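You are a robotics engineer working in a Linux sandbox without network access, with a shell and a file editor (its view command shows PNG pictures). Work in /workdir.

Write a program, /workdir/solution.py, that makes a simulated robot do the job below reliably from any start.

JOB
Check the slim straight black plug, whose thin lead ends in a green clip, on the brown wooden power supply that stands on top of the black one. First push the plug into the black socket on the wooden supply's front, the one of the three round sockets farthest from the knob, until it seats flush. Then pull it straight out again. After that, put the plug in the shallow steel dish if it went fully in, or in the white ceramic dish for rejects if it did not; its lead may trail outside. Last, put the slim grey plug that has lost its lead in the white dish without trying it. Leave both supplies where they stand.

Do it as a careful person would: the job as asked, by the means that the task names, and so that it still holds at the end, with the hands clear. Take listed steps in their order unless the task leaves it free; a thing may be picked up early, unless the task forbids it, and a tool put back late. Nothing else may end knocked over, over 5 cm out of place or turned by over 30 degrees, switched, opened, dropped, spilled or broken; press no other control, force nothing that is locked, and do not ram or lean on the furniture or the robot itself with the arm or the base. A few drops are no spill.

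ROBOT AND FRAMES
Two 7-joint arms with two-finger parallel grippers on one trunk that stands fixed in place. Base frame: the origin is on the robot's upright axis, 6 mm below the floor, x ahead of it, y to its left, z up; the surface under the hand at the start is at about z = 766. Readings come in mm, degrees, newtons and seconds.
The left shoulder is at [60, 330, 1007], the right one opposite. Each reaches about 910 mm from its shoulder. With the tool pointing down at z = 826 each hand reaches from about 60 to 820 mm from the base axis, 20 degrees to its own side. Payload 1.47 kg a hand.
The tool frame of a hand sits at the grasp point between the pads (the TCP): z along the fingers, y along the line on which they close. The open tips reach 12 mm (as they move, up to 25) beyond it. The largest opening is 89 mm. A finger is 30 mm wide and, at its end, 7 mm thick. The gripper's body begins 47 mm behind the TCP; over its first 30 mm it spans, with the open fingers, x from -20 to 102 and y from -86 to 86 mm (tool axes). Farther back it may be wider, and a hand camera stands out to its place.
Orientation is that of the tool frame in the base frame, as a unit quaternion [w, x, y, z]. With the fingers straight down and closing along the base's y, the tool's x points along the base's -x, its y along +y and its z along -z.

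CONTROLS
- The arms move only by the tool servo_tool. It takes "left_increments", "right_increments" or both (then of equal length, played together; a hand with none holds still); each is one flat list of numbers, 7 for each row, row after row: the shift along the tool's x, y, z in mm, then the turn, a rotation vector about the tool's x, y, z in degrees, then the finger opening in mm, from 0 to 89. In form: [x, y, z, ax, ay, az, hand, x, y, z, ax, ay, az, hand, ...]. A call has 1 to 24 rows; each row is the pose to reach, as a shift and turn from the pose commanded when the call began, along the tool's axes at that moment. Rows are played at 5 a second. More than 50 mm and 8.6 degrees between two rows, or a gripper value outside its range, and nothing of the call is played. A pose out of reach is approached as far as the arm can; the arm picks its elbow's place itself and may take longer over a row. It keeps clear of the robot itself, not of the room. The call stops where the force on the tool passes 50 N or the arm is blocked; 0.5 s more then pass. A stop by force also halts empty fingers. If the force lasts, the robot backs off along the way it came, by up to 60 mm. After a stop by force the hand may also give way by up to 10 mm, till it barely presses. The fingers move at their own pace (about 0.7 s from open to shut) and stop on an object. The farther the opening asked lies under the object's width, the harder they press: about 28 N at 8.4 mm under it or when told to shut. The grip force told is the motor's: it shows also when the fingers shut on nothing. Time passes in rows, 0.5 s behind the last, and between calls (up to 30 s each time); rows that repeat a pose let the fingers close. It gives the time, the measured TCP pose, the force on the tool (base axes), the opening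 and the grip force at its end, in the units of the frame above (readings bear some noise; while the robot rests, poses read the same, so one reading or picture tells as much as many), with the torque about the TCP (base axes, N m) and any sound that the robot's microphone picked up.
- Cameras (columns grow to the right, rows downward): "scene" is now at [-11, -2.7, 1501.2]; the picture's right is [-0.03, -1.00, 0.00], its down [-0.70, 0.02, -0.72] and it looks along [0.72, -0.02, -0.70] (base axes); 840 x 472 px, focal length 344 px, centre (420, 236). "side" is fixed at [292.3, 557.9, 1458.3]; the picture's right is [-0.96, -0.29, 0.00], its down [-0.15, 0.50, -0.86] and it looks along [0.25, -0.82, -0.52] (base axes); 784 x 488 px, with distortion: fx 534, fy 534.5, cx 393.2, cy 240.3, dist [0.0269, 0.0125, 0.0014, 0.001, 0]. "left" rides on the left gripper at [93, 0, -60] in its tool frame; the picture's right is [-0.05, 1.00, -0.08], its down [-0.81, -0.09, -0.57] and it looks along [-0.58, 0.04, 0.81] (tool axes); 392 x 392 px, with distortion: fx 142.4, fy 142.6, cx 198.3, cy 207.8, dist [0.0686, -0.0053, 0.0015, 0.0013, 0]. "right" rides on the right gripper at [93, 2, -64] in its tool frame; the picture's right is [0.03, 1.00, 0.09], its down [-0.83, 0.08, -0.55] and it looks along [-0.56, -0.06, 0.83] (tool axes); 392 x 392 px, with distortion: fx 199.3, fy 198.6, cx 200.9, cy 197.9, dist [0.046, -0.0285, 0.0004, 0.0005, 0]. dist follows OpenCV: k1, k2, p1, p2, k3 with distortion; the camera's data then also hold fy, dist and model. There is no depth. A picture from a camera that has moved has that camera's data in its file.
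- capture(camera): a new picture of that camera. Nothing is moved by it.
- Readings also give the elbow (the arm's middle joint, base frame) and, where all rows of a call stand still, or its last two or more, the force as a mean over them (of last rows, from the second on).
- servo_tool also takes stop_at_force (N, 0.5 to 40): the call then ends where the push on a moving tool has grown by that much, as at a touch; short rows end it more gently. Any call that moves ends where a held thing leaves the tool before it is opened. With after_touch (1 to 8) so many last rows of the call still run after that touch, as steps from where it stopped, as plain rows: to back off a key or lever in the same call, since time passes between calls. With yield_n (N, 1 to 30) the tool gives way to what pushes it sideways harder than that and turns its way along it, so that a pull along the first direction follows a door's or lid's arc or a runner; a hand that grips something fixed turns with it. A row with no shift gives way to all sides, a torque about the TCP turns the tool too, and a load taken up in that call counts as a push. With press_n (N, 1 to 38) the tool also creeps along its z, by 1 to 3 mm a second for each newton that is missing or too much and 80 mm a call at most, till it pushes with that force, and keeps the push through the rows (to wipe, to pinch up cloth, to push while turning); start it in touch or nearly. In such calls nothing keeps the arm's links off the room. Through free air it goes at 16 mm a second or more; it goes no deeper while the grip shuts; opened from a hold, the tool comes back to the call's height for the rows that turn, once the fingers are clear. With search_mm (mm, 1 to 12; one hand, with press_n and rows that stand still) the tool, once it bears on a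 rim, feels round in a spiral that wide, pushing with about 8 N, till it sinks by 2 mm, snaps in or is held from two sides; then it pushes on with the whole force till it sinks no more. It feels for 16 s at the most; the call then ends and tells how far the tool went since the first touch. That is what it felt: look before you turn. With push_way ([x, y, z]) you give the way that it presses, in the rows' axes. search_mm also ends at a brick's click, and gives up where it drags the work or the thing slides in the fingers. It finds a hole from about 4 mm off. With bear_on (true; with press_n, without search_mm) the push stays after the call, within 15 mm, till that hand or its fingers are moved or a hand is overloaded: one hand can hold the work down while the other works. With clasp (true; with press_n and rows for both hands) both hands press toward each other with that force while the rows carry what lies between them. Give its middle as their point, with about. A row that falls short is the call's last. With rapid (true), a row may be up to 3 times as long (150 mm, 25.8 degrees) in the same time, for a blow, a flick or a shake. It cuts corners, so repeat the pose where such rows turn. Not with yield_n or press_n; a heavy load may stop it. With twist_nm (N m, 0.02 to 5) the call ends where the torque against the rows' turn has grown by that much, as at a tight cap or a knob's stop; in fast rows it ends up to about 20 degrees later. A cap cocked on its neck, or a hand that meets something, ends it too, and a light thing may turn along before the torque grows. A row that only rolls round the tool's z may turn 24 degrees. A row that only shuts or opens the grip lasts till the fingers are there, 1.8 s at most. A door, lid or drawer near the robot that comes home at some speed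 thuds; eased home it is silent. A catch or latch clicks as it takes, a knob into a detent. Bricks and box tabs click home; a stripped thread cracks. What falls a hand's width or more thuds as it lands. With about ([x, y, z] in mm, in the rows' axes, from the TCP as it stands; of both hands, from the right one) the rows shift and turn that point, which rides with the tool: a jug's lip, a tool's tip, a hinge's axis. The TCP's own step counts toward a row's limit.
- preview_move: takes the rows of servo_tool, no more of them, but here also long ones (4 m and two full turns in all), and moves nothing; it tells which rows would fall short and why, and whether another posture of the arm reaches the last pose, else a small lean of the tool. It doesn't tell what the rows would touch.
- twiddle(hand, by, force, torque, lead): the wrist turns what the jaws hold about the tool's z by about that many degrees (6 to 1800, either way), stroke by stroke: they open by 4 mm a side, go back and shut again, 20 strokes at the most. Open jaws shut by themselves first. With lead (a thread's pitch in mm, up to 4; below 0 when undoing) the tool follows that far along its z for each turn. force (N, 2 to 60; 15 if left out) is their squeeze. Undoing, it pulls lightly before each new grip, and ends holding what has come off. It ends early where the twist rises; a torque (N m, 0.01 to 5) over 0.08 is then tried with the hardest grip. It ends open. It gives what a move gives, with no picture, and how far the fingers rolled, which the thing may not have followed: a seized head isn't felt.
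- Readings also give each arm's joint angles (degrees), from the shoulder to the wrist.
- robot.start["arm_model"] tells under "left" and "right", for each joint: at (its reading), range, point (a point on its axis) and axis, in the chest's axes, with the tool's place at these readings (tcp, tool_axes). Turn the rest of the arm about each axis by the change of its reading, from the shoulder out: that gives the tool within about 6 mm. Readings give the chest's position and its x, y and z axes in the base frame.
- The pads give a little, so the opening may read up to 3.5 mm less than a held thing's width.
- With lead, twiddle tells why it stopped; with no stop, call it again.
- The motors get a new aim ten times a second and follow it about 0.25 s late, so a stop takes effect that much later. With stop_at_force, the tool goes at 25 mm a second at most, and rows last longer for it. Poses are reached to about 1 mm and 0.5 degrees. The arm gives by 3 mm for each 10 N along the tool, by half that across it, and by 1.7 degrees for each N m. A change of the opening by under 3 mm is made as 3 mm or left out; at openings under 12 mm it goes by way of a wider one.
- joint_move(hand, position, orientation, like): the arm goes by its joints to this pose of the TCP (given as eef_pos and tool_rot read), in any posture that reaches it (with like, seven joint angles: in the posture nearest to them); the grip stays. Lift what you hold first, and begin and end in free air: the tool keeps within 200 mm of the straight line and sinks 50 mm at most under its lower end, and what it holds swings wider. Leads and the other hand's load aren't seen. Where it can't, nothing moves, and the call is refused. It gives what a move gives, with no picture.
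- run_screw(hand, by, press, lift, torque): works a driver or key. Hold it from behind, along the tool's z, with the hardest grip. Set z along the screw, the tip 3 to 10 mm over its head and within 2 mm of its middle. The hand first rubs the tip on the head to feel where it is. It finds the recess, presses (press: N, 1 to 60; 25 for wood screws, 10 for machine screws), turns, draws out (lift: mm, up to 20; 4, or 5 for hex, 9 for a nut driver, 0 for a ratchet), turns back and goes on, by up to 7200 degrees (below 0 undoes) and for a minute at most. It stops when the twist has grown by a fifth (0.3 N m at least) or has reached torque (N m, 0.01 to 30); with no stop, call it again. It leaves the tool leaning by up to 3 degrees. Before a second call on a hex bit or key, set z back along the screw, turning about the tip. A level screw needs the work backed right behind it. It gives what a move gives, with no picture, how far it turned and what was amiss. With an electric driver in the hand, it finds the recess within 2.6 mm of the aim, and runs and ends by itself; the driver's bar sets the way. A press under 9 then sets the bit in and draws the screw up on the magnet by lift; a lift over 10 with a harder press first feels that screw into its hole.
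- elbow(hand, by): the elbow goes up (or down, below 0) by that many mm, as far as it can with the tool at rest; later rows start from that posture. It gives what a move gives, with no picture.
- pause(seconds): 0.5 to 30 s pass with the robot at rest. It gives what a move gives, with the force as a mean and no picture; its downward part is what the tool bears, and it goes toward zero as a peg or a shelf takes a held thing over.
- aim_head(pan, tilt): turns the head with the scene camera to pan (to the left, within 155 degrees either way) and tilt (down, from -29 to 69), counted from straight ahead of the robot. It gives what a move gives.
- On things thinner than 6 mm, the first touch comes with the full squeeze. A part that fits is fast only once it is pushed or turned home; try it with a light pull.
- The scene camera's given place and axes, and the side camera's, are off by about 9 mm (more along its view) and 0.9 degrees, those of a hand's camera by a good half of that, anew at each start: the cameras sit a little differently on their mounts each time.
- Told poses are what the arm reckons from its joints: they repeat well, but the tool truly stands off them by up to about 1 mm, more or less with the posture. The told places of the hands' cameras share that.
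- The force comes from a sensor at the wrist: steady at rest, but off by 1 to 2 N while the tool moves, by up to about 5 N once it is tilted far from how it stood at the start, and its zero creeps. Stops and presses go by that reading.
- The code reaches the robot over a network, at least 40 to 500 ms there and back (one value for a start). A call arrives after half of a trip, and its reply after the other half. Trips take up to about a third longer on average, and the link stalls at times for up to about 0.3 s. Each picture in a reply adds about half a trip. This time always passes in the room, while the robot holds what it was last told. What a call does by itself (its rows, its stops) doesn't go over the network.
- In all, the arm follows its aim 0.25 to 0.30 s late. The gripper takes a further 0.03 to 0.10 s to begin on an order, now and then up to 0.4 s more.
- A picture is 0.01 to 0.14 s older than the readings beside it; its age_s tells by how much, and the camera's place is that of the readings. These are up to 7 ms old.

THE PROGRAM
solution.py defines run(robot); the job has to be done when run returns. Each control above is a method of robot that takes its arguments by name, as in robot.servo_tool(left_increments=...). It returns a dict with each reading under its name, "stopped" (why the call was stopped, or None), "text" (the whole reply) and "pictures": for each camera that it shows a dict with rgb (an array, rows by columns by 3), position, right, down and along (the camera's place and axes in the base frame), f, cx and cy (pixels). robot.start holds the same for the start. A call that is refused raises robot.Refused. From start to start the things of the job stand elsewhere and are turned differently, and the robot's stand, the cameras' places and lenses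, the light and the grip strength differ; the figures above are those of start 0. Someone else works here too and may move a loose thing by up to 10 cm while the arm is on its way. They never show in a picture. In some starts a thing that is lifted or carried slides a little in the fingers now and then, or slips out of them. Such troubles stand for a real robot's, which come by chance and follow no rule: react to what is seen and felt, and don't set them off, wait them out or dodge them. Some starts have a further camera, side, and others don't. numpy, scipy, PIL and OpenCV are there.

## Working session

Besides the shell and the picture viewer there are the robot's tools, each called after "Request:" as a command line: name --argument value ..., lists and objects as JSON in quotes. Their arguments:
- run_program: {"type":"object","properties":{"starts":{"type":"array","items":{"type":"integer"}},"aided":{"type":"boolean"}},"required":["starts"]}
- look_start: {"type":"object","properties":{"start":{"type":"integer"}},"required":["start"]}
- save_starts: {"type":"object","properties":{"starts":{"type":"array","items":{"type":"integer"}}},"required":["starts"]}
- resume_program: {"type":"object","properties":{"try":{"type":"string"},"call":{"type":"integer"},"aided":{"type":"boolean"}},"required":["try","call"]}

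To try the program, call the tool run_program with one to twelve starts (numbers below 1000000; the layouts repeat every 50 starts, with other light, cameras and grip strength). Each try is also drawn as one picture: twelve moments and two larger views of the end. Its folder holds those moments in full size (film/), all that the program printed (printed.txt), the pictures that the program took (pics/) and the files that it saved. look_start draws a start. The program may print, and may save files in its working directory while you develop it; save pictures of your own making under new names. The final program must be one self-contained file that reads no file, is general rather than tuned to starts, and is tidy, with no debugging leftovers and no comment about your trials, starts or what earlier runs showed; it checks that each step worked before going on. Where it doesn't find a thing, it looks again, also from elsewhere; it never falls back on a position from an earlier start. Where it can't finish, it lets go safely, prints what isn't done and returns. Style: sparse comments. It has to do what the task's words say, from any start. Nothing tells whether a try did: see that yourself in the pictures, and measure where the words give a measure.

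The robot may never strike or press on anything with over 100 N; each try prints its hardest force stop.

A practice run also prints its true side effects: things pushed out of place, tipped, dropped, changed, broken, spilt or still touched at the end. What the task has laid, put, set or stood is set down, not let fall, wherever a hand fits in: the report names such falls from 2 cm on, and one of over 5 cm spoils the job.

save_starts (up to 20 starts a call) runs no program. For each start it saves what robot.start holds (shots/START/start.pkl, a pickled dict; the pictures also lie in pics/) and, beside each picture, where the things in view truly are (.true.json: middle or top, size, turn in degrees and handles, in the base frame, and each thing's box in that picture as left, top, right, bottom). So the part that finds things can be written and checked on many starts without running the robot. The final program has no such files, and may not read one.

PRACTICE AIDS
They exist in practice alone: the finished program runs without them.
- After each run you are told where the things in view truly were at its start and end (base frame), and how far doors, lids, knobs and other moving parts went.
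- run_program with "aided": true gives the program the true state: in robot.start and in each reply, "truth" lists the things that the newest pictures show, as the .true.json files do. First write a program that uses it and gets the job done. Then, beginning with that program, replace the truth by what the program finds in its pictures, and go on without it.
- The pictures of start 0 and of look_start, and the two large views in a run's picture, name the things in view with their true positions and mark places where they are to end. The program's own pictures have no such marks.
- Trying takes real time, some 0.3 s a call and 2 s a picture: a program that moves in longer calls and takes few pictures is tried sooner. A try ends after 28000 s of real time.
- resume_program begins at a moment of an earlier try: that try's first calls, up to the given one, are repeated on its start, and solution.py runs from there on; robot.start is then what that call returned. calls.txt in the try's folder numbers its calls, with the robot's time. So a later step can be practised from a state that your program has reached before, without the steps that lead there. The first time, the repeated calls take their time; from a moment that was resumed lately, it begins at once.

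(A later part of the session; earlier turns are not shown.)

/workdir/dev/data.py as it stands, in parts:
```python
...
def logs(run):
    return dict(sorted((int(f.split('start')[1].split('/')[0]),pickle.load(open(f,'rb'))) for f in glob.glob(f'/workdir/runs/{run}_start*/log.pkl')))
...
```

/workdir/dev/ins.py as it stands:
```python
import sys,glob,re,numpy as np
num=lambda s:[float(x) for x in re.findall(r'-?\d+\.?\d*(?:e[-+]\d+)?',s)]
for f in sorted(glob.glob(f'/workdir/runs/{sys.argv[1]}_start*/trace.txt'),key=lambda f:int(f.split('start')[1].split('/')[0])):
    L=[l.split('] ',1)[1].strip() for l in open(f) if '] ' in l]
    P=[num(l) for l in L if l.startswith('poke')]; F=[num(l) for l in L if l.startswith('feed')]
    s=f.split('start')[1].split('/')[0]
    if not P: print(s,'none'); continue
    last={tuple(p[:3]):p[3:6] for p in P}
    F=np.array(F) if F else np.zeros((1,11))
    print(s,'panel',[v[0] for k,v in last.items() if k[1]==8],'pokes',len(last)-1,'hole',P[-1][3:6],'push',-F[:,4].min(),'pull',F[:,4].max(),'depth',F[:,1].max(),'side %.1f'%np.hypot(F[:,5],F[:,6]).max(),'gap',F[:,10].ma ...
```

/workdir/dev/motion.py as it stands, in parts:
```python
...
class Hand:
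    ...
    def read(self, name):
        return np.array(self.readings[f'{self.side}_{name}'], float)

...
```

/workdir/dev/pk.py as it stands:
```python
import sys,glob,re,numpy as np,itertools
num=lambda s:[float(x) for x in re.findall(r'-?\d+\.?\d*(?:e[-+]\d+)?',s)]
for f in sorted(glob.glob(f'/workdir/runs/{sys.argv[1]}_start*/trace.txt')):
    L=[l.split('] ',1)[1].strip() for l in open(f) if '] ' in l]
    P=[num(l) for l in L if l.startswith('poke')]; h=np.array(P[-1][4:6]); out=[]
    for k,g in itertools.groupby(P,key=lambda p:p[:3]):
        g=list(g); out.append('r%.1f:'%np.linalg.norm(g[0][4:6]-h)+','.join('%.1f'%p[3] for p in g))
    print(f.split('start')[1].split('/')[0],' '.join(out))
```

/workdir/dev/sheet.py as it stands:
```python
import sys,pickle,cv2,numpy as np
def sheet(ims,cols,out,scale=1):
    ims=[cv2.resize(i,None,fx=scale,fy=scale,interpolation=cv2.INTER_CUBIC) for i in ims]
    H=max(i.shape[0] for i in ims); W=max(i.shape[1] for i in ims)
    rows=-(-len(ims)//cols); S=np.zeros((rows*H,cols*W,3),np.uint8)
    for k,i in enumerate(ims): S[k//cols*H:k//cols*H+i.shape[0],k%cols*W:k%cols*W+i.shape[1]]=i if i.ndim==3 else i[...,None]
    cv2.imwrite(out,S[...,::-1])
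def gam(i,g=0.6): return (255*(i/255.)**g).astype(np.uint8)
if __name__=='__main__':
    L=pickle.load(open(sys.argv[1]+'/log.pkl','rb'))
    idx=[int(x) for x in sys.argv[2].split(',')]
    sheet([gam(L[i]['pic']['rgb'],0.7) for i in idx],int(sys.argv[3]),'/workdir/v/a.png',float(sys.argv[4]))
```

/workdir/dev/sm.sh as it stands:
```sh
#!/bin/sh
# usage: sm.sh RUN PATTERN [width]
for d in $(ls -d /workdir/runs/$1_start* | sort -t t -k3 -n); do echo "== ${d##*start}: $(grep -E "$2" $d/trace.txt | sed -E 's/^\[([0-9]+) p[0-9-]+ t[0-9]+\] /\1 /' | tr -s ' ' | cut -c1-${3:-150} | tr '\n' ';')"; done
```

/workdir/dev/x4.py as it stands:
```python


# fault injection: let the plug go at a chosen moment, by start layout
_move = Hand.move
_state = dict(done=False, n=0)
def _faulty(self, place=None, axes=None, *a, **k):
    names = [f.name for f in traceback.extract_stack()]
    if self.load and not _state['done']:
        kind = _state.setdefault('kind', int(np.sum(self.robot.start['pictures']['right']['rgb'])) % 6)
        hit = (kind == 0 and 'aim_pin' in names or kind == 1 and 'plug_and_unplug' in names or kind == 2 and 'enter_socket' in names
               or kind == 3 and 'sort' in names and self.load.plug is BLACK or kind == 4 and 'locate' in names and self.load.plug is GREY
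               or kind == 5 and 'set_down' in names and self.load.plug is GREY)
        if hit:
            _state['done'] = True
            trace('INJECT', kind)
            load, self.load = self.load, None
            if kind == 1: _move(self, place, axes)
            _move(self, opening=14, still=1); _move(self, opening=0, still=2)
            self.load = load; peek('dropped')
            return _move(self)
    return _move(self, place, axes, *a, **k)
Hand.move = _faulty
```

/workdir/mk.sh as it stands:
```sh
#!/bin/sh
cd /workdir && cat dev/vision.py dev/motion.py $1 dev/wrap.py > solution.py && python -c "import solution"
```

Request:
run_program --starts '[100,101,102]' --aided true

```text
start 100: the program ran to its end; ended at 219 s after 150 calls; force stops 0; side effects: none; picture: runs/024_start100/film.png
truly, at the start (base frame, mm): straight black plug middle [520.0, -89.0, 769.0], turned -2.0 degrees; wooden power supply middle [849.0, -143.0, 938.0], turned -92.0 degrees; steel parts dish middle [457.0, -226.0, 774.0], turned 175.0 degrees; straight grey plug middle [447.0, -8.0, 768.0], turned -85.0 degrees; white solvent dish middle [559.0, 32.0, 781.0], turned 177.0 degrees
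truly, at the end (base frame, mm): straight black plug middle [453.0, -227.0, 773.0], turned 5.0 degrees; wooden power supply middle [849.0, -143.0, 938.0], turned -92.0 degrees; steel parts dish middle [457.0, -227.0, 774.0], turned 175.0 degrees; straight grey plug middle [557.0, 34.0, 772.0], turned 0.0 degrees; white solvent dish middle [559.0, 32.0, 781.0], turned 177.0 degrees; flux tub middle [656.0, -93.0, 781.0], turned -104.0 degrees; wooden supply switch middle [757.0, -180.0, 953.0], turned to -12.0 degrees (shut -12.0, open 12.0); wooden supply knob middle [755.0, -183.0, 925.0], turned to -135.0 degrees (shut -135.0, open 135.0); red supply lead middle [722.0, -34.0, 769.0]; black supply lead middle [720.0, -10.0, 768.0]; iron temperature wheel middle [670.0, -190.0, 783.0], turned to 25.0 degrees (shut -125.0, open 125.0); lead junction block middle [709.0, 75.0, 770.0], turned 111.0 degrees; test pin lead middle [629.0, 139.0, 766.0]; angled black plug middle [757.0, -102.0, 778.0], turned -92.0 degrees; thin green-clip lead middle [498.0, -224.0, 774.0]; voltage knob middle [756.0, -164.0, 815.0], turned to -135.0 degrees (shut -135.0, open 135.0)
truly, parts that move: wooden supply switch turns from -12 (shut) to 12 (open) degrees: -12 at the start, -12 to -12 on the way, -12 at the end; wooden supply knob turns from -135 (shut) to 135 (open) degrees: -135 at the start, -135 to -135 on the way, -135 at the end; iron temperature wheel turns from -125 (shut) to 125 (open) degrees: 25 at the start, 25 to 25 on the way, 25 at the end; voltage knob turns from -135 (shut) to 135 (open) degrees: -135 at the start, -135 to -135 on the way, -135 at the end; dc supply switch turns from -12 (shut) to 12 (open) degrees: -12 at the start, -12 to -12 on the way, -12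 at the end; nipper handle turns from 0 (shut) to 30 (open) degrees: 29.8 at the start, 29.8 to 29.8 on the way, 29.8 at the end; tweezer leaf turns from 0 (shut) to 3 (open) degrees: 3.2 at the start, 3.2 to 3.2 on the way, 3.2 at the end
The black plug went fully in.
Done.

start 101: the program ran to its end; ended at 223 s after 147 calls; force stops 0; side effects: none; picture: runs/024_start101/film.png
truly, at the start (base frame, mm): straight black plug middle [497.0, -40.0, 756.0], turned 2.0 degrees; wooden power supply middle [833.0, -74.0, 925.0], turned -91.0 degrees; steel parts dish middle [413.0, -182.0, 761.0], turned 144.0 degrees; straight grey plug middle [446.0, 43.0, 756.0], turned -82.0 degrees; white solvent dish middle [289.0, 146.0, 769.0], turned -94.0 degrees
truly, at the end (base frame, mm): straight black plug middle [412.0, -183.0, 760.0], turned 5.0 degrees; wooden power supply middle [834.0, -74.0, 925.0], turned -91.0 degrees; steel parts dish middle [413.0, -182.0, 761.0], turned 144.0 degrees; straight grey plug middle [290.0, 148.0, 760.0], turned 18.0 degrees; white solvent dish middle [289.0, 146.0, 769.0], turned -94.0 degrees; flux tub middle [570.0, -8.0, 768.0], turned -135.0 degrees; thin green-clip lead middle [477.0, -173.0, 760.0]; test pin lead middle [591.0, 194.0, 753.0]; yellow test pin middle [548.0, 290.0, 755.0], turned 151.0 degrees; usb test socket middle [559.0, 317.0, 755.0], turned 175.0 degrees; green test clip middle [427.0, -251.0, 756.0], turned -138.0 degrees; black crocodile clip middle [596.0, 288.0, 756.0], turned -144.0 degrees; lead junction block middle [675.0, 136.0, 757.0], turned 114.0 degrees; black supply lead middle [692.0, 52.0, 756.0]; usb test lead middle [653.0, 266.0, 762.0]; red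 supply lead middle [696.0, 28.0, 757.0]
truly, parts that move: wooden supply switch turns from -12 (shut) to 12 (open) degrees: -12 at the start, -12 to -12 on the way, -12 at the end; wooden supply knob turns from -135 (shut) to 135 (open) degrees: -135 at the start, -135 to -135 on the way, -135 at the end; voltage knob turns from -135 (shut) to 135 (open) degrees: -135 at the start, -135 to -135 on the way, -135 at the end; iron temperature wheel turns from -125 (shut) to 125 (open) degrees: 25 at the start, 25 to 25 on the way, 25 at the end; dc supply switch turns from -12 (shut) to 12 (open) degrees: -12 at the start, -12 to -12 on the way, -12 at the end; tweezer leaf turns from 0 (shut) to 3 (open) degrees: 3.2 at the start, 3.2 to 3.2 on the way, 3.2 at the end; nipper handle turns from 0 (shut) to 30 (open) degrees: 29.8 at the start, 29.8 to 29.8 on the way, 29.8 at the end
The black plug went fully in.
Done.

start 102: the program ran to its end; ended at 262 s after 144 calls; force stops 0; side effects: none; picture: runs/024_start102/film.png
truly, at the start (base frame, mm): straight black plug middle [537.0, -47.0, 755.0], turned 3.0 degrees; wooden power supply middle [870.0, -74.0, 924.0], turned -87.0 degrees; steel parts dish middle [362.0, -39.0, 760.0], turned -66.0 degrees; straight grey plug middle [462.0, 45.0, 754.0], turned -73.0 degrees; white solvent dish middle [403.0, 129.0, 768.0], turned -11.0 degrees
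truly, at the end (base frame, mm): straight black plug middle [362.0, -40.0, 759.0], turned 7.0 degrees; wooden power supply middle [871.0, -74.0, 924.0], turned -87.0 degrees; steel parts dish middle [362.0, -39.0, 760.0], turned -66.0 degrees; straight grey plug middle [402.0, 130.0, 758.0], turned 0.0 degrees; white solvent dish middle [403.0, 129.0, 768.0], turned -11.0 degrees; thin green-clip lead middle [476.0, -114.0, 755.0]; test pin lead middle [628.0, 189.0, 752.0]; yellow test pin middle [583.0, 284.0, 754.0], turned 152.0 degrees; flux tub middle [672.0, -66.0, 767.0], turned -115.0 degrees; usb test socket middle [594.0, 311.0, 754.0], turned 176.0 degrees; lead junction block middle [713.0, 132.0, 756.0], turned 115.0 degrees; black crocodile clip middle [632.0, 282.0, 754.0], turned -143.0 degrees; black supply lead middle [731.0, 48.0, 754.0]; green test clip middle [458.0, -262.0, 755.0], turned -138.0 degrees; red supply lead middle [735.0, 24.0, 755.0]; usb test lead middle [689.0, 261.0, 761.0]
truly, parts that move: wooden supply switch turns from -12 (shut) to 12 (open) degrees: -12 at the start, -12 to -12 on the way, -12 at the end; wooden supply knob turns from -135 (shut) to 135 (open) degrees: -135 at the start, -135 to -135 on the way, -135 at the end; iron temperature wheel turns from -125 (shut) to 125 (open) degrees: 25 at the start, 25 to 25 on the way, 25 at the end; voltage knob turns from -135 (shut) to 135 (open) degrees: -135 at the start, -135 to -135 on the way, -135 at the end; dc supply switch turns from -12 (shut) to 12 (open) degrees: -12 at the start, -12 to -12 on the way, -12 at the end; nipper handle turns from 0 (shut) to 30 (open) degrees: 29.8 at the start, 29.8 to 29.8 on the way, 29.8 at the end; multimeter power button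 slides from 0 (shut) to 2 (open) mm: -0 at the start, -0 to -0 on the way, -0 at the end
The black plug went fully in.
Done.
```

```bash
cd /workdir && cat > final.py <<'EOF'
import re, ast, sys
src = open('/workdir/dev/vision.py').read() + open('/workdir/dev/motion.py').read()
out = [l for l in src.split('\n') if not re.match(r'\s*(trace|peek)\(', l) and not re.match(r'\s*self\.pokes\b', l)]
text = '\n'.join(out).rstrip('\n') + '\n'
ast.parse(text)
assert not re.search(r'trace|peek|pokes\b|truth', text), re.findall(r'.*(?:trace|peek|pokes\b|truth).*', text)
for i, l in enumerate(text.split('\n')):
    if len(l) > 120: print('long', i + 1, len(l))
open('/workdir/solution.py', 'w').write(text)
print('lines', text.count('\n'))
EOF
mv final.py dev/final.py; python dev/final.py && python -c "import solution" && (python -m pyflakes solution.py 2>&1 | head); python dev/ins.py 024; python dev/pk.py 024
```

```text
lines 866
python3.13: No module named pyflakes
100 panel [0.95] pokes 2 hole [10.45, -1.25, 0.69] push 19.9 pull 11.6 depth 12.32 side 5.6 gap 7.2 ['snap', 'pop']
101 panel [1.55] pokes 1 hole [10.88, 0.09, 0.25] push 17.9 pull 10.7 depth 13.11 side 5.7 gap 7.2 ['snap', 'pop']
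102 panel [1.07] pokes 1 hole [10.7, -0.55, 0.17] push 19.0 pull 13.3 depth 12.67 side 6.7 gap 7.2 ['snap', 'pop']
100 r9.0:0.6,0.9 r1.7:1.0 r0.2:1.6,10.4
101 r8.6:1.5,1.6 r0.9:2.2,2.8,10.9
102 r9.2:1.0,1.1 r0.0:10.7
```

Request:
run_program --starts '[103,104,105]'

```text
start 103: the program ran to its end; ended at 281 s after 159 calls; force stops 0; side effects: none; picture: runs/025_start103/film.png
truly, at the start (base frame, mm): straight black plug middle [483.0, -79.0, 772.0], turned -4.0 degrees; wooden power supply middle [813.0, -147.0, 941.0], turned -96.0 degrees; steel parts dish middle [416.0, -127.0, 777.0], turned -97.0 degrees; straight grey plug middle [425.0, 19.0, 771.0], turned -89.0 degrees; white solvent dish middle [283.0, 115.0, 784.0], turned 154.0 degrees
truly, at the end (base frame, mm): straight black plug middle [414.0, -127.0, 776.0], turned 3.0 degrees; wooden power supply middle [814.0, -147.0, 941.0], turned -97.0 degrees; steel parts dish middle [416.0, -127.0, 777.0], turned -97.0 degrees; straight grey plug middle [281.0, 113.0, 775.0], turned 20.0 degrees; white solvent dish middle [283.0, 115.0, 784.0], turned 154.0 degrees; thin green-clip lead middle [474.0, -175.0, 772.0]; test pin lead middle [601.0, 144.0, 769.0]; yellow test pin middle [568.0, 244.0, 771.0], turned 145.0 degrees; green test clip middle [384.0, -276.0, 772.0], turned -144.0 degrees; flux tub middle [634.0, -64.0, 784.0], turned -84.0 degrees; usb test socket middle [582.0, 269.0, 771.0], turned 170.0 degrees; black crocodile clip middle [616.0, 236.0, 771.0], turned -150.0 degrees; lead junction block middle [679.0, 77.0, 773.0], turned 108.0 degrees; black supply lead middle [686.0, -9.0, 771.0]; red supply lead middle [688.0, -32.0, 772.0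]
truly, parts that move: wooden supply switch turns from -12 (shut) to 12 (open) degrees: -12 at the start, -12 to -12 on the way, -12 at the end; wooden supply knob turns from -135 (shut) to 135 (open) degrees: -135 at the start, -135 to -135 on the way, -135 at the end; voltage knob turns from -135 (shut) to 135 (open) degrees: -135 at the start, -135 to -135 on the way, -135 at the end; iron temperature wheel turns from -125 (shut) to 125 (open) degrees: 25 at the start, 25 to 25 on the way, 25 at the end; dc supply switch turns from -12 (shut) to 12 (open) degrees: -12 at the start, -12 to -12 on the way, -12 at the end; tweezer leaf turns from 0 (shut) to 3 (open) degrees: 3.2 at the start, 3.2 to 3.2 on the way, 3.2 at the end; nipper handle turns from 0 (shut) to 30 (open) degrees: 29.8 at the start, 29.8 to 29.8 on the way, 29.8 at the end
The black plug went fully in.
Done.

start 104: the program ran to its end; ended at 212 s after 139 calls; force stops 0; side effects: none; picture: runs/025_start104/film.png
truly, at the start (base frame, mm): straight black plug middle [467.0, -64.0, 768.0], turned -5.0 degrees; wooden power supply middle [793.0, -138.0, 937.0], turned -95.0 degrees; steel parts dish middle [359.0, -205.0, 773.0], turned 111.0 degrees; straight grey plug middle [421.0, 33.0, 767.0], turned -102.0 degrees; white solvent dish middle [342.0, 102.0, 781.0], turned 7.0 degrees; thin green-clip lead middle [392.0, -223.0, 769.0]
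truly, at the end (base frame, mm): straight black plug middle [359.0, -205.0, 772.0], turned 5.0 degrees; wooden power supply middle [793.0, -138.0, 937.0], turned -95.0 degrees; steel parts dish middle [359.0, -205.0, 773.0], turned 111.0 degrees; straight grey plug middle [340.0, 102.0, 771.0], turned 7.0 degrees; white solvent dish middle [343.0, 102.0, 781.0], turned 7.0 degrees; flux tub middle [575.0, -7.0, 780.0], turned -107.0 degrees; thin green-clip lead middle [426.0, -200.0, 768.0]; test pin lead middle [589.0, 156.0, 765.0]; yellow test pin middle [559.0, 257.0, 767.0], turned 144.0 degrees; green test clip middle [366.0, -272.0, 768.0], turned -136.0 degrees; lead junction block middle [666.0, 88.0, 769.0], turned 107.0 degrees; black supply lead middle [672.0, 2.0, 767.0]; red supply lead middle [673.0, -22.0, 768.0]; iron temperature wheel middle [612.0, -175.0, 782.0], turned to 25.0 degrees (shut -125.0, open 125.0); usb test socket middle [574.0, 282.0, 767.0], turned 168.0 degrees; black crocodile clip middle [607.0, 248.0, 767.0], turned -151.0 degrees
truly, parts that move: wooden supply switch turns from -12 (shut) to 12 (open) degrees: -12 at the start, -12 to -12 on the way, -12 at the end; wooden supply knob turns from -135 (shut) to 135 (open) degrees: -135 at the start, -135 to -135 on the way, -135 at the end; iron temperature wheel turns from -125 (shut) to 125 (open) degrees: 25 at the start, 25 to 25 on the way, 25 at the end; voltage knob turns from -135 (shut) to 135 (open) degrees: -135 at the start, -135 to -135 on the way, -135 at the end; dc supply switch turns from -12 (shut) to 12 (open) degrees: -12 at the start, -12 to -12 on the way, -12 at the end; tweezer leaf turns from 0 (shut) to 3 (open) degrees: 3.2 at the start, 3.2 to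 3.2 on the way, 3.2 at the end; nipper handle turns from 0 (shut) to 30 (open) degrees: 29.8 at the start, 29.8 to 29.8 on the way, 29.8 at the end
The black plug went fully in.
Done.

start 105: the program ran to its end; ended at 229 s after 140 calls; force stops 0; side effects: none; picture: runs/025_start105/film.png
truly, at the start (base frame, mm): straight black plug middle [470.0, -16.0, 774.0], turned 0.0 degrees; wooden power supply middle [801.0, -63.0, 944.0], turned -91.0 degrees; steel parts dish middle [348.0, -89.0, 780.0], turned 79.0 degrees; straight grey plug middle [421.0, 66.0, 774.0], turned -106.0 degrees; white solvent dish middle [266.0, 44.0, 787.0], turned -16.0 degrees
truly, at the end (base frame, mm): straight black plug middle [347.0, -90.0, 779.0], turned 12.0 degrees; wooden power supply middle [801.0, -64.0, 944.0], turned -91.0 degrees; steel parts dish middle [348.0, -89.0, 780.0], turned 79.0 degrees; straight grey plug middle [267.0, 46.0, 778.0], turned 23.0 degrees; white solvent dish middle [266.0, 44.0, 787.0], turned -15.0 degrees; thin green-clip lead middle [436.0, -119.0, 775.0]; green test clip middle [376.0, -224.0, 775.0], turned -142.0 degrees; flux tub middle [593.0, -45.0, 786.0], turned -131.0 degrees; iron temperature wheel middle [623.0, -114.0, 788.0], turned to 25.0 degrees (shut -125.0, open 125.0); test pin lead middle [574.0, 214.0, 772.0]; wooden supply knob middle [708.0, -105.0, 930.0], turned to -135.0 degrees (shut -135.0, open 135.0); red supply lead middle [672.0, 43.0, 775.0]; black supply lead middle [669.0, 67.0, 774.0]; soldering iron middle [683.0, -117.0, 782.0], turned 0.0 degrees
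truly, parts that move: wooden supply knob turns from -135 (shut) to 135 (open) degrees: -135 at the start, -135 to -135 on the way, -135 at the end; tweezer leaf turns from 0 (shut) to 3 (open) degrees: 3.2 at the start, 3.2 to 3.2 on the way, 3.2 at the end; wooden supply switch turns from -12 (shut) to 12 (open) degrees: -12 at the start, -12 to -12 on the way, -12 at the end; iron temperature wheel turns from -125 (shut) to 125 (open) degrees: 25 at the start, 25 to 25 on the way, 25 at the end; voltage knob turns from -135 (shut) to 135 (open) degrees: -135 at the start, -135 to -135 on the way, -135 at the end; dc supply switch turns from -12 (shut) to 12 (open) degrees: -12 at the start, -12 to -12 on the way, -12 at the end; nipper handle turns from 0 (shut) to 30 (open) degrees: 29.8 at the start, 29.8 to 29.8 on the way, 29.8 at the end; multimeter power button slides from 0 (shut) to 2 (open) mm: -0 at the start, -0 to -0 on the way, -0 at the end
The black plug went fully in.
Done.
```

View /workdir/runs/025_start105/film.png

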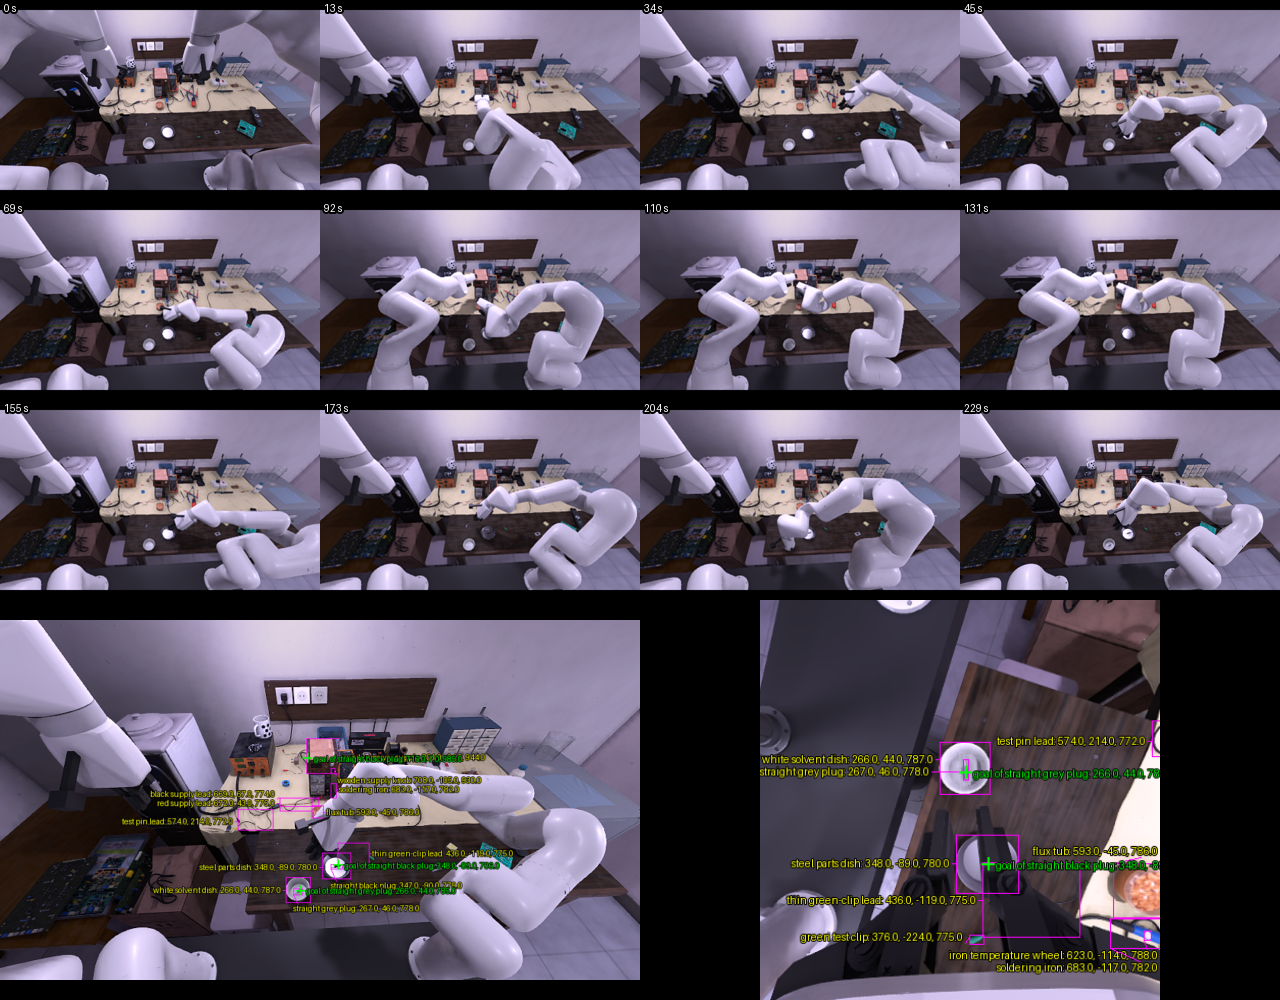

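```bash
cd /workdir && cp solution.py dev/final_025.py && cp dev/motion.py dev/motion_v3.py && cp dev/vision.py dev/vision_v3.py && ./mk.sh dev/x4.py && echo built
```

```text
built
```

Request:
run_program --starts '[106,107,108,109,110,111]' --aided true

```text
start 106: the program ran to its end; ended at 304 s after 172 calls; force stops 0; side effects: none; picture: runs/026_start106/film.png
truly, at the start (base frame, mm): straight black plug middle [518.0, -4.0, 766.0], turned 4.0 degrees; wooden power supply middle [852.0, -29.0, 935.0], turned -87.0 degrees; steel parts dish middle [351.0, -183.0, 771.0], turned -115.0 degrees; straight grey plug middle [460.0, 91.0, 766.0], turned -88.0 degrees; white solvent dish middle [353.0, 91.0, 779.0], turned 88.0 degrees
truly, at the end (base frame, mm): straight black plug middle [350.0, -184.0, 770.0], turned 11.0 degrees; wooden power supply middle [852.0, -29.0, 935.0], turned -87.0 degrees; steel parts dish middle [352.0, -183.0, 771.0], turned -115.0 degrees; straight grey plug middle [353.0, 92.0, 770.0], turned -174.0 degrees; white solvent dish middle [353.0, 91.0, 779.0], turned 88.0 degrees; thin green-clip lead middle [442.0, -151.0, 766.0]; green test clip middle [445.0, -214.0, 766.0], turned -138.0 degrees; flux tub middle [625.0, 32.0, 778.0], turned -118.0 degrees; test pin lead middle [607.0, 233.0, 763.0]; iron temperature wheel middle [678.0, -92.0, 780.0], turned to 25.0 degrees (shut -125.0, open 125.0); wooden supply switch middle [763.0, -74.0, 950.0], turned to -12.0 degrees (shut -12.0, open 12.0); black supply lead middle [711.0, 92.0, 766.0]; red supply lead middle [716.0, 69.0, 767.0]; wooden supply knob middle [761.0, -76.0, 922.0], turned to -135.0 degrees (shut -135.0, open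 135.0); yellow test pin middle [562.0, 328.0, 765.0], turned 153.0 degrees; lead junction block middle [693.0, 176.0, 767.0], turned 116.0 degrees
truly, parts that move: wooden supply switch turns from -12 (shut) to 12 (open) degrees: -12 at the start, -12 to -12 on the way, -12 at the end; wooden supply knob turns from -135 (shut) to 135 (open) degrees: -135 at the start, -135 to -135 on the way, -135 at the end; voltage knob turns from -135 (shut) to 135 (open) degrees: -135 at the start, -135 to -135 on the way, -135 at the end; dc supply switch turns from -12 (shut) to 12 (open) degrees: -12 at the start, -12 to -12 on the way, -12 at the end; iron temperature wheel turns from -125 (shut) to 125 (open) degrees: 25 at the start, 25 to 25 on the way, 25 at the end; tweezer leaf turns from 0 (shut) to 3 (open) degrees: 3.2 at the start, 3.2 to 3.2 on the way, 3.2 at the end; nipper handle turns from 0 (shut) to 30 (open) degrees: 29.8 at the start, 29.8 to 29.8 on the way, 29.8 at the end
Setback: the black plug left the fingers
The black plug went fully in.
Setback: the grey plug is no longer seen where it was
Done.

start 107: the program ran to its end; ended at 544 s after 312 calls; force stops 0; side effects: none; picture: runs/026_start107/film.png
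truly, at the start (base frame, mm): straight black plug middle [561.0, -79.0, 769.0], turned -4.0 degrees; wooden power supply middle [887.0, -148.0, 938.0], turned -94.0 degrees; steel parts dish middle [373.0, -99.0, 774.0], turned -167.0 degrees; straight grey plug middle [511.0, 1.0, 769.0], turned -100.0 degrees; white solvent dish middle [396.0, 9.0, 782.0], turned -106.0 degrees
truly, at the end (base frame, mm): straight black plug middle [371.0, -99.0, 773.0], turned 6.0 degrees; wooden power supply middle [888.0, -148.0, 938.0], turned -94.0 degrees; steel parts dish middle [373.0, -99.0, 774.0], turned -167.0 degrees; straight grey plug middle [344.0, -97.0, 773.0], turned 23.0 degrees; white solvent dish middle [396.0, 9.0, 782.0], turned -106.0 degrees; thin green-clip lead middle [482.0, -155.0, 770.0]; green test clip middle [454.0, -282.0, 769.0], turned -146.0 degrees; transistor heat sink middle [383.0, -514.0, 768.0], turned -57.0 degrees; flux tub middle [692.0, -32.0, 781.0], turned -137.0 degrees; wooden supply switch middle [794.0, -181.0, 953.0], turned to -12.0 degrees (shut -12.0, open 12.0); wooden supply knob middle [792.0, -183.0, 925.0], turned to -135.0 degrees (shut -135.0, open 135.0)
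truly, parts that move: wooden supply switch turns from -12 (shut) to 12 (open) degrees: -12 at the start, -12 to -12 on the way, -12 at the end; wooden supply knob turns from -135 (shut) to 135 (open) degrees: -135 at the start, -135 to -135 on the way, -135 at the end; voltage knob turns from -135 (shut) to 135 (open) degrees: -135 at the start, -135 to -135 on the way, -135 at the end; iron temperature wheel turns from -125 (shut) to 125 (open) degrees: 25 at the start, 25 to 25 on the way, 25 at the end; dc supply switch turns from -12 (shut) to 12 (open) degrees: -12 at the start, -12 to -12 on the way, -12 at the end; nipper handle turns from 0 (shut) to 30 (open) degrees: 29.8 at the start, 29.8 to 29.8 on the way, 29.8 at the end; tweezer leaf turns from 0 (shut) to 3 (open) degrees: 3.2 at the start, 3.2 to 3.2 on the way, 3.2 at the end
The black plug went fully in.
Setback: the grey plug left the fingers
Setback: the grey plug was not found
Setback: the grey plug was not found
Setback: the grey plug was not found
Setback: the grey plug was not found
Setback: the grey plug was not found
Not done: put the grey plug in the white dish; see that both plugs are still in their dishes.

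start 108: the program ran to its end; ended at 281 s after 162 calls; force stops 0; side effects: none; picture: runs/026_start108/film.png
truly, at the start (base frame, mm): straight black plug middle [528.0, -53.0, 771.0], turned 6.0 degrees; wooden power supply middle [865.0, -65.0, 940.0], turned -87.0 degrees; steel parts dish middle [342.0, -263.0, 776.0], turned -165.0 degrees; straight grey plug middle [455.0, 14.0, 771.0], turned -73.0 degrees; white solvent dish middle [318.0, 7.0, 784.0], turned 22.0 degrees
truly, at the end (base frame, mm): straight black plug middle [340.0, -263.0, 775.0], turned 18.0 degrees; wooden power supply middle [866.0, -65.0, 940.0], turned -87.0 degrees; steel parts dish middle [342.0, -263.0, 776.0], turned -165.0 degrees; straight grey plug middle [316.0, 8.0, 775.0], turned 13.0 degrees; white solvent dish middle [318.0, 7.0, 784.0], turned 22.0 degrees; green test clip middle [461.0, -263.0, 771.0], turned -120.0 degrees; thin green-clip lead middle [460.0, -285.0, 779.0]; flux tub middle [642.0, 25.0, 783.0], turned -109.0 degrees; iron temperature wheel middle [691.0, -134.0, 785.0], turned to 25.0 degrees (shut -125.0, open 125.0); test pin lead middle [607.0, 187.0, 768.0]; wooden supply switch middle [777.0, -110.0, 955.0], turned to -12.0 degrees (shut -12.0, open 12.0)
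truly, parts that move: wooden supply switch turns from -12 (shut) to 12 (open) degrees: -12 at the start, -12 to -12 on the way, -12 at the end; wooden supply knob turns from -135 (shut) to 135 (open) degrees: -135 at the start, -135 to -135 on the way, -135 at the end; voltage knob turns from -135 (shut) to 135 (open) degrees: -135 at the start, -135 to -135 on the way, -135 at the end; dc supply switch turns from -12 (shut) to 12 (open) degrees: -12 at the start, -12 to -12 on the way, -12 at the end; iron temperature wheel turns from -125 (shut) to 125 (open) degrees: 25 at the start, 25 to 25 on the way, 25 at the end; nipper handle turns from 0 (shut) to 30 (open) degrees: 29.8 at the start, 29.8 to 29.8 on the way, 29.8 at the end; tweezer leaf turns from 0 (shut) to 3 (open) degrees: 3.2 at the start, 3.2 to 3.2 on the way, 3.2 at the end; multimeter power button slides from 0 (shut) to 2 (open) mm: -0 at the start, -0 to -0 on the way, -0 at the end
Setback: the black plug left the fingers
The black plug went fully in.
Done.

start 109: the program ran to its end; ended at 305 s after 170 calls; force stops 0; side effects: none; picture: runs/026_start109/film.png
truly, at the start (base frame, mm): straight black plug middle [474.0, -41.0, 773.0], turned -2.0 degrees; wooden power supply middle [806.0, -99.0, 942.0], turned -95.0 degrees; steel parts dish middle [327.0, -139.0, 778.0], turned -128.0 degrees; straight grey plug middle [426.0, 52.0, 772.0], turned -105.0 degrees; white solvent dish middle [328.0, 60.0, 785.0], turned -66.0 degrees
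truly, at the end (base frame, mm): straight black plug middle [318.0, -140.0, 776.0], turned -149.0 degrees; wooden power supply middle [807.0, -99.0, 942.0], turned -95.0 degrees; steel parts dish middle [327.0, -139.0, 778.0], turned -128.0 degrees; straight grey plug middle [331.0, 60.0, 776.0], turned 11.0 degrees; white solvent dish middle [328.0, 60.0, 785.0], turned -66.0 degrees; flux tub middle [544.0, -14.0, 784.0], turned -63.0 degrees; thin green-clip lead middle [411.0, -206.0, 776.0]; green test clip middle [381.0, -242.0, 773.0], turned -141.0 degrees; iron temperature wheel middle [624.0, -144.0, 787.0], turned to 25.0 degrees (shut -125.0, open 125.0); test pin lead middle [585.0, 186.0, 770.0]; wooden supply switch middle [713.0, -131.0, 957.0], turned to -12.0 degrees (shut -12.0, open 12.0); wooden supply knob middle [710.0, -134.0, 929.0], turned to -135.0 degrees (shut -135.0, open 135.0); red supply lead middle [677.0, 12.0, 773.0]; black supply lead middle [675.0, 36.0, 772.0]; lead junction block middle [665.0, 121.0, 774.0], turned 110.0 degrees; yellow test pin middle [549.0, 285.0, 772.0], turned 147.0 degrees
truly, parts that move: wooden supply switch turns from -12 (shut) to 12 (open) degrees: -12 at the start, -12 to -12 on the way, -12 at the end; wooden supply knob turns from -135 (shut) to 135 (open) degrees: -135 at the start, -135 to -135 on the way, -135 at the end; voltage knob turns from -135 (shut) to 135 (open) degrees: -135 at the start, -135 to -135 on the way, -135 at the end; dc supply switch turns from -12 (shut) to 12 (open) degrees: -12 at the start, -12 to -12 on the way, -12 at the end; iron temperature wheel turns from -125 (shut) to 125 (open) degrees: 25 at the start, 25 to 25 on the way, 25 at the end; tweezer leaf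 turns from 0 (shut) to 3 (open) degrees: 3.2 at the start, 3.2 to 3.2 on the way, 3.2 at the end; nipper handle turns from 0 (shut) to 30 (open) degrees: 29.8 at the start, 29.8 to 29.8 on the way, 29.8 at the end
Setback: the black plug left the fingers
The black plug went fully in.
Done.

start 110: the program ran to its end; ended at 372 s after 208 calls; force stops 0; side effects: none; picture: runs/026_start110/film.png
truly, at the start (base frame, mm): straight black plug middle [508.0, -49.0, 764.0], turned -3.0 degrees; wooden power supply middle [836.0, -114.0, 933.0], turned -94.0 degrees; steel parts dish middle [396.0, -234.0, 769.0], turned 164.0 degrees; straight grey plug middle [438.0, 38.0, 764.0], turned -91.0 degrees; white solvent dish middle [298.0, 135.0, 777.0], turned -98.0 degrees
truly, at the end (base frame, mm): straight black plug middle [396.0, -232.0, 769.0], turned 6.0 degrees; wooden power supply middle [836.0, -114.0, 933.0], turned -94.0 degrees; steel parts dish middle [396.0, -233.0, 769.0], turned 164.0 degrees; straight grey plug middle [297.0, 137.0, 768.0], turned 16.0 degrees; white solvent dish middle [298.0, 135.0, 777.0], turned -98.0 degrees; green test clip middle [383.0, -183.0, 765.0], turned -153.0 degrees; test pin lead middle [624.0, 175.0, 762.0]; flux tub middle [609.0, -93.0, 776.0], turned -130.0 degrees; yellow test pin middle [591.0, 274.0, 764.0], turned 146.0 degrees; thin green-clip lead middle [445.0, -246.0, 766.0]; usb test socket middle [605.0, 300.0, 764.0], turned 170.0 degrees; black crocodile clip middle [639.0, 267.0, 764.0], turned -149.0 degrees; lead junction block middle [703.0, 108.0, 766.0], turned 109.0 degrees
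truly, parts that move: wooden supply switch turns from -12 (shut) to 12 (open) degrees: -12 at the start, -12 to -12 on the way, -12 at the end; wooden supply knob turns from -135 (shut) to 135 (open) degrees: -135 at the start, -135 to -135 on the way, -135 at the end; voltage knob turns from -135 (shut) to 135 (open) degrees: -135 at the start, -135 to -135 on the way, -135 at the end; iron temperature wheel turns from -125 (shut) to 125 (open) degrees: 25 at the start, 25 to 25 on the way, 25 at the end; dc supply switch turns from -12 (shut) to 12 (open) degrees: -12 at the start, -12 to -12 on the way, -12 at the end; nipper handle turns from 0 (shut) to 30 (open) degrees: 29.8 at the start, 29.8 to 29.8 on the way, 29.8 at the end; tweezer leaf turns from 0 (shut) to 3 (open) degrees: 3.2 at the start, 3.2 to 3.2 on the way, 3.2 at the end
Setback: the black plug left the fingers
Setback: something is in the way beside the black plug
The black plug went fully in.
Done.

start 111: the program ran to its end; ended at 503 s after 219 calls; force stops 0; side effects: wood plug black was dropped, not set down; picture: runs/026_start111/film.png
truly, at the start (base frame, mm): straight black plug middle [473.0, 13.0, 762.0], turned 5.0 degrees; wooden power supply middle [809.0, -4.0, 931.0], turned -88.0 degrees; steel parts dish middle [405.0, -173.0, 767.0], turned -34.0 degrees; straight grey plug middle [405.0, 107.0, 761.0], turned -89.0 degrees; white solvent dish middle [285.0, 188.0, 775.0], turned 113.0 degrees; thin green-clip lead middle [379.0, -131.0, 759.0]
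truly, at the end (base frame, mm): straight black plug middle [519.0, 44.0, 762.0], turned -36.0 degrees; wooden power supply middle [810.0, -4.0, 931.0], turned -88.0 degrees; steel parts dish middle [405.0, -173.0, 767.0], turned -34.0 degrees; straight grey plug middle [405.0, 107.0, 761.0], turned -89.0 degrees; white solvent dish middle [285.0, 188.0, 775.0], turned 113.0 degrees; wooden supply switch middle [720.0, -47.0, 946.0], turned to -12.0 degrees (shut -12.0, open 12.0); wooden supply knob middle [718.0, -49.0, 918.0], turned to -135.0 degrees (shut -135.0, open 135.0); flux tub middle [537.0, -22.0, 774.0], turned -99.0 degrees; iron temperature wheel middle [634.0, -70.0, 776.0], turned to 25.0 degrees (shut -125.0, open 125.0); thin green-clip lead middle [471.0, -48.0, 769.0]; voltage knob middle [716.0, -34.0, 808.0], turned to -135.0 degrees (shut -135.0, open 135.0); soldering iron middle [694.0, -67.0, 770.0], turned 5.0 degrees; black meter lead middle [689.0, -131.0, 761.0]; dc supply switch middle [717.0, -34.0, 779.0], turned to -12.0 degrees (shut -12.0, open 12.0); angled red plug middle [712.0, -2.0, 771.0], turned -85.0 degrees; tweezer leaf middle [718.0, -130.0, 766.0], turned to 3.2 degrees (shut 0.0, open 3.0)
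truly, parts that move: wooden supply switch turns from -12 (shut) to 12 (open) degrees: -12 at the start, -12 to -12 on the way, -12 at the end; wooden supply knob turns from -135 (shut) to 135 (open) degrees: -135 at the start, -135 to -135 on the way, -135 at the end; voltage knob turns from -135 (shut) to 135 (open) degrees: -135 at the start, -135 to -135 on the way, -135 at the end; iron temperature wheel turns from -125 (shut) to 125 (open) degrees: 25 at the start, 25 to 25 on the way, 25 at the end; dc supply switch turns from -12 (shut) to 12 (open) degrees: -12 at the start, -12 to -12 on the way, -12 at the end; nipper handle turns from 0 (shut) to 30 (open) degrees: 29.8 at the start, 29.8 to 29.8 on the way, 29.8 at the end; tweezer leaf turns from 0 (shut) to 3 (open) degrees: 3.2 at the start, 3.2 to 3.2 on the way, 3.2 at the end; pump plunger slides from 0 (shut) to 40 (open) mm: -0 at the start, -0 to -0 on the way, -0 at the end
The black plug went fully in.
Setback: the black plug left the fingers
Setback: the black plug was not found
Setback: the black plug was not found
Setback: the black plug was not found
Setback: the black plug was not found
Setback: the black plug was not found
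Not done: put the black plug in its dish; put the grey plug in the white dish; see that both plugs are still in their dishes.
```

```bash
cd /workdir && cat dev/data.py; for s in 107 111; do echo == $s; grep -A32 INJECT runs/026_start$s/trace.txt | cut -c1-200; done; dev/sm.sh 026 "INJECT|dropped" 130
```

```text
import pickle,glob,numpy as np,cv2
from sheet import sheet,gam
np.set_printoptions(precision=2,suppress=True,linewidth=170)
def load(run='010'):
    D={}
    for f in glob.glob(f'/workdir/runs/{run}_start*/log.pkl'):
        D[int(f.split('start')[1].split('/')[0])]={e['tag']:e for e in pickle.load(open(f,'rb'))}
    return dict(sorted(D.items()))
def logs(run):
    return dict(sorted((int(f.split('start')[1].split('/')[0]),pickle.load(open(f,'rb'))) for f in glob.glob(f'/workdir/runs/{run}_start*/log.pkl')))
def mount(run,s):
    l=[x for x in open(f'/workdir/runs/{run}_start{s}/trace.txt') if '] mount' in x][-1]
    return np.array(l.split('mount [')[1].split(']')[0].split(),float)
== 107
[119 p27 t211] INJECT 5
[122 p28 t214]    TRUTH dropped black [371.0, -99.0, 773.0] 6.0 82 in tool [-81.34 -25.85  71.37] fresh supply [888.0, -148.0, 938.0] -94.0
[124 p28 t217] SETBACK the grey plug left the fingers
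[125 p28 t219] rest [-29.9 -31.5  35.4 136.3  34.5  70.3 -90.1]
[126 p28 t222] unwound [-85.3  65.1 121.9 134.7 -44.7  78.6 -22.9]
[128 p29 t224] locate white dish [396.87   9.1  765.81] 1.1
[130 p30 t226] in dish grey plug white dish 0.09
[133 p31 t229] locate grey plug [396.72 -52.23 770.01 350.31] 0.48
[133 p31 t229] locate grey plug [359.35 -46.48 770.01 172.05] 0.48
[133 p31 t229] locate grey plug [443.22 -96.41 770.01 197.78] 0.48
[133 p31 t229] locate grey plug [396.53  -7.21 770.01  90.74] 0.35
[135 p32 t231] spot grey plug ([336.0, -77.0], 0.64) ([551.0, -139.0], 0.58) ([544.0, -183.0], 0.57) ([321.0, -185.0], 0.55)
[135 p32 t231]   clutter? [342.08 -92.66] 0.64 0.31
[137 p33 t235] locate grey plug [ 339.04 -135.19  770.01  296.08] 0.49
[137 p33 t235] locate grey plug [ 324.8  -174.16  770.01  277.23] 0.48
[137 p33 t235] locate grey plug [323.47 -88.62 770.01 100.88] 0.47
[137 p33 t235] locate grey plug [ 357.88 -122.49  770.01  297.49] 0.43
[137 p33 t235]   clutter? [ 549.22 -155.31] 0.58 0.42
[137 p33 t235]   clutter? [ 547.56 -166.97] 0.57 0.41
[137 p33 t235]   clutter? [ 321.51 -168.07] 0.55 0.51
[137 p33 t235]   clutter? [ 322.21 -155.92] 0.54 0.49
[137 p33 t235]   clutter? [485.94 -89.91] 0.51 0.45
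[137 p33 t235]   clutter? [ 373.42 -144.25] 0.5 0.39
[137 p33 t235]   clutter? [ 361.71 -143.24] 0.5 0.39
[137 p33 t235]   clutter? [427.09   6.65] 0.48 0.45
[137 p33 t235]   clutter? [364.66   8.79] 0.46 0.4
[147 p38 t252] spot grey plug ([470.0, -269.0], 0.8) ([437.0, -293.0], 0.8) ([471.0, -269.0], 0.77) ([336.0, -76.0], 0.76)
[147 p38 t252]   clutter? [ 456.61 -278.76] 0.8 0.14
[149 p39 t269] locate grey plug [ 471.67 -270.27  770.01   33.17] 0.76
[149 p39 t269] locate grey plug [ 437.29 -292.44  770.01  212.4 ] 0.74
[149 p39 t269] locate grey plug [ 437.79 -291.77  770.01  211.8 ] 0.68
[149 p39 t269] locate grey plug [ 472.12 -270.19  770.01   32.38] 0.67
[149 p39 t269]   clutter? [ 450.42 -283.14] 0.8 0.15
== 111
[84 p18 t147] INJECT 3
[87 p19 t150]    TRUTH dropped black [519.0, 44.0, 762.0] -36.0 89 in tool [ -7.64 -19.65 187.51] fresh supply [810.0, -4.0, 931.0] -88.0
[89 p19 t152] SETBACK the black plug left the fingers
[90 p19 t154] rest [-15.4 -27.6  24.  137.   27.9  66.3 -84.1]
[91 p19 t157] unwound [-85.   65.3 121.8 134.5 -44.7  78.9 -23. ]
[93 p20 t159] locate steel dish [ 405.   -174.    756.82] 1.1
[95 p21 t160] in dish black plug steel dish 0.48
[98 p22 t164] locate black plug [522.35 -70.8  761.22 307.2 ] 0.63
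[98 p22 t164] locate black plug [486.29 -21.28 761.22 125.06] 0.62
[98 p22 t164] locate black plug [530.09  58.73 761.22  48.84] 0.48
[98 p22 t164] locate black plug [520.54   1.34 761.22 127.99] 0.41
[100 p23 t167] spot black plug ([614.0, -74.0], 0.76) ([610.0, 123.0], 0.7) ([528.0, -103.0], 0.7) ([677.0, -73.0], 0.69)
[100 p23 t167]   clutter? [593.38 -76.74] 0.76 0.75
[100 p23 t167]   clutter? [630.29 116.31] 0.7 0.65
[100 p23 t167]   clutter? [546.11 -92.21] 0.7 0.72
[100 p23 t167]   clutter? [682.42 -93.4 ] 0.69 0.67
[100 p23 t167]   clutter? [546.85 197.84] 0.65 0.58
[100 p23 t167]   clutter? [399.21 107.02] 0.59 0.6
[100 p23 t167]   clutter? [418.83 -54.51] 0.52 0.35
[100 p23 t167]   clutter? [416.7  -64.56] 0.51 0.36
[100 p23 t167]   clutter? [661.35 -74.21] 0.49 0.5
[100 p23 t167]   clutter? [ 408.97 -106.23] 0.44 0.4
[110 p28 t183] spot black plug ([536.0, 327.0], 0.84) ([444.0, 352.0], 0.8) ([610.0, -75.0], 0.79) ([577.0, 363.0], 0.77)
[110 p28 t183]   clutter? [551.89 340.8 ] 0.84 0.84
[110 p28 t183]   clutter? [443.27 373.13] 0.8 0.76
[110 p28 t183]   clutter? [588.85 -77.45] 0.79 0.75
[110 p28 t183]   clutter? [561.16 349.2 ] 0.77 0.75
[110 p28 t183]   clutter? [595.4  -76.73] 0.76 0.75
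[110 p28 t183]   clutter? [ 379.71 -377.76] 0.76 0.73
[110 p28 t183]   clutter? [735.58  35.54] 0.74 0.78
[110 p28 t183]   clutter? [ 379.05 -231.85] 0.73 0.23
[112 p29 t205] locate black plug [ 379.33 -227.51  761.22  187.2 ] 0.52
[112 p29 t205] locate black plug [ 401.03 -293.75  761.22  273.34] 0.52
== 106: 43 INJECT 0;46 TRUTH dropped black [516.0, -1.0, 766.0] 0.0 91 in tool [-120.29 -1.06 117. ] fresh supply [852.0, -29.0, 935.0] -87.0;
== 107: 119 INJECT 5;122 TRUTH dropped black [371.0, -99.0, 773.0] 6.0 82 in tool [-81.34 -25.85 71.37] fresh supply [888.0, -148.0, 938.0] -94.0;
== 108: 43 INJECT 0;46 TRUTH dropped black [526.0, -52.0, 771.0] 2.0 91 in tool [-120.49 -2.76 114.76] fresh supply [865.0, -65.0, 940.0] -87.0;
== 109: 43 INJECT 0;46 TRUTH dropped black [472.0, -39.0, 773.0] -5.0 91 in tool [-120.64 -0.26 116.18] fresh supply [806.0, -99.0, 942.0] -95.0;
== 110: 49 INJECT 1;53 TRUTH dropped black [662.0, -40.0, 770.0] -73.0 63 in tool [-96.46 94.3 98.35] fresh supply [836.0, -114.0, 933.0] -94.0;
== 111: 84 INJECT 3;87 TRUTH dropped black [519.0, 44.0, 762.0] -36.0 89 in tool [ -7.64 -19.65 187.51] fresh supply [810.0, -4.0, 931.0] -88.0;
```

```bash
cd /workdir/dev && cat sheet.py && python - <<'EOF'
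from data import *
L=logs('026')
ims=[L[107][i]['pic']['rgb'] for i in (31,32,33)]+[L[111][i]['pic']['rgb'] for i in (22,23,24)]
ims=[cv2.resize(gam(i),None,fx=1.3,fy=1.3,interpolation=cv2.INTER_CUBIC) for i in ims]
cv2.imwrite('/tmp/a.png',np.vstack([np.hstack(ims[:3]),np.hstack(ims[3:])])[...,::-1])
EOF
```

```text
import sys,pickle,cv2,numpy as np
def sheet(ims,cols,out,scale=1):
    ims=[cv2.resize(i,None,fx=scale,fy=scale,interpolation=cv2.INTER_CUBIC) for i in ims]
    H=max(i.shape[0] for i in ims); W=max(i.shape[1] for i in ims)
    rows=-(-len(ims)//cols); S=np.zeros((rows*H,cols*W,3),np.uint8)
    for k,i in enumerate(ims): S[k//cols*H:k//cols*H+i.shape[0],k%cols*W:k%cols*W+i.shape[1]]=i if i.ndim==3 else i[...,None]
    cv2.imwrite(out,S[...,::-1])
def gam(i,g=0.6): return (255*(i/255.)**g).astype(np.uint8)
if __name__=='__main__':
    L=pickle.load(open(sys.argv[1]+'/log.pkl','rb'))
    idx=[int(x) for x in sys.argv[2].split(',')]
    sheet([gam(L[i]['pic']['rgb'],0.7) for i in idx],int(sys.argv[3]),'/workdir/v/a.png',float(sys.argv[4]))
```

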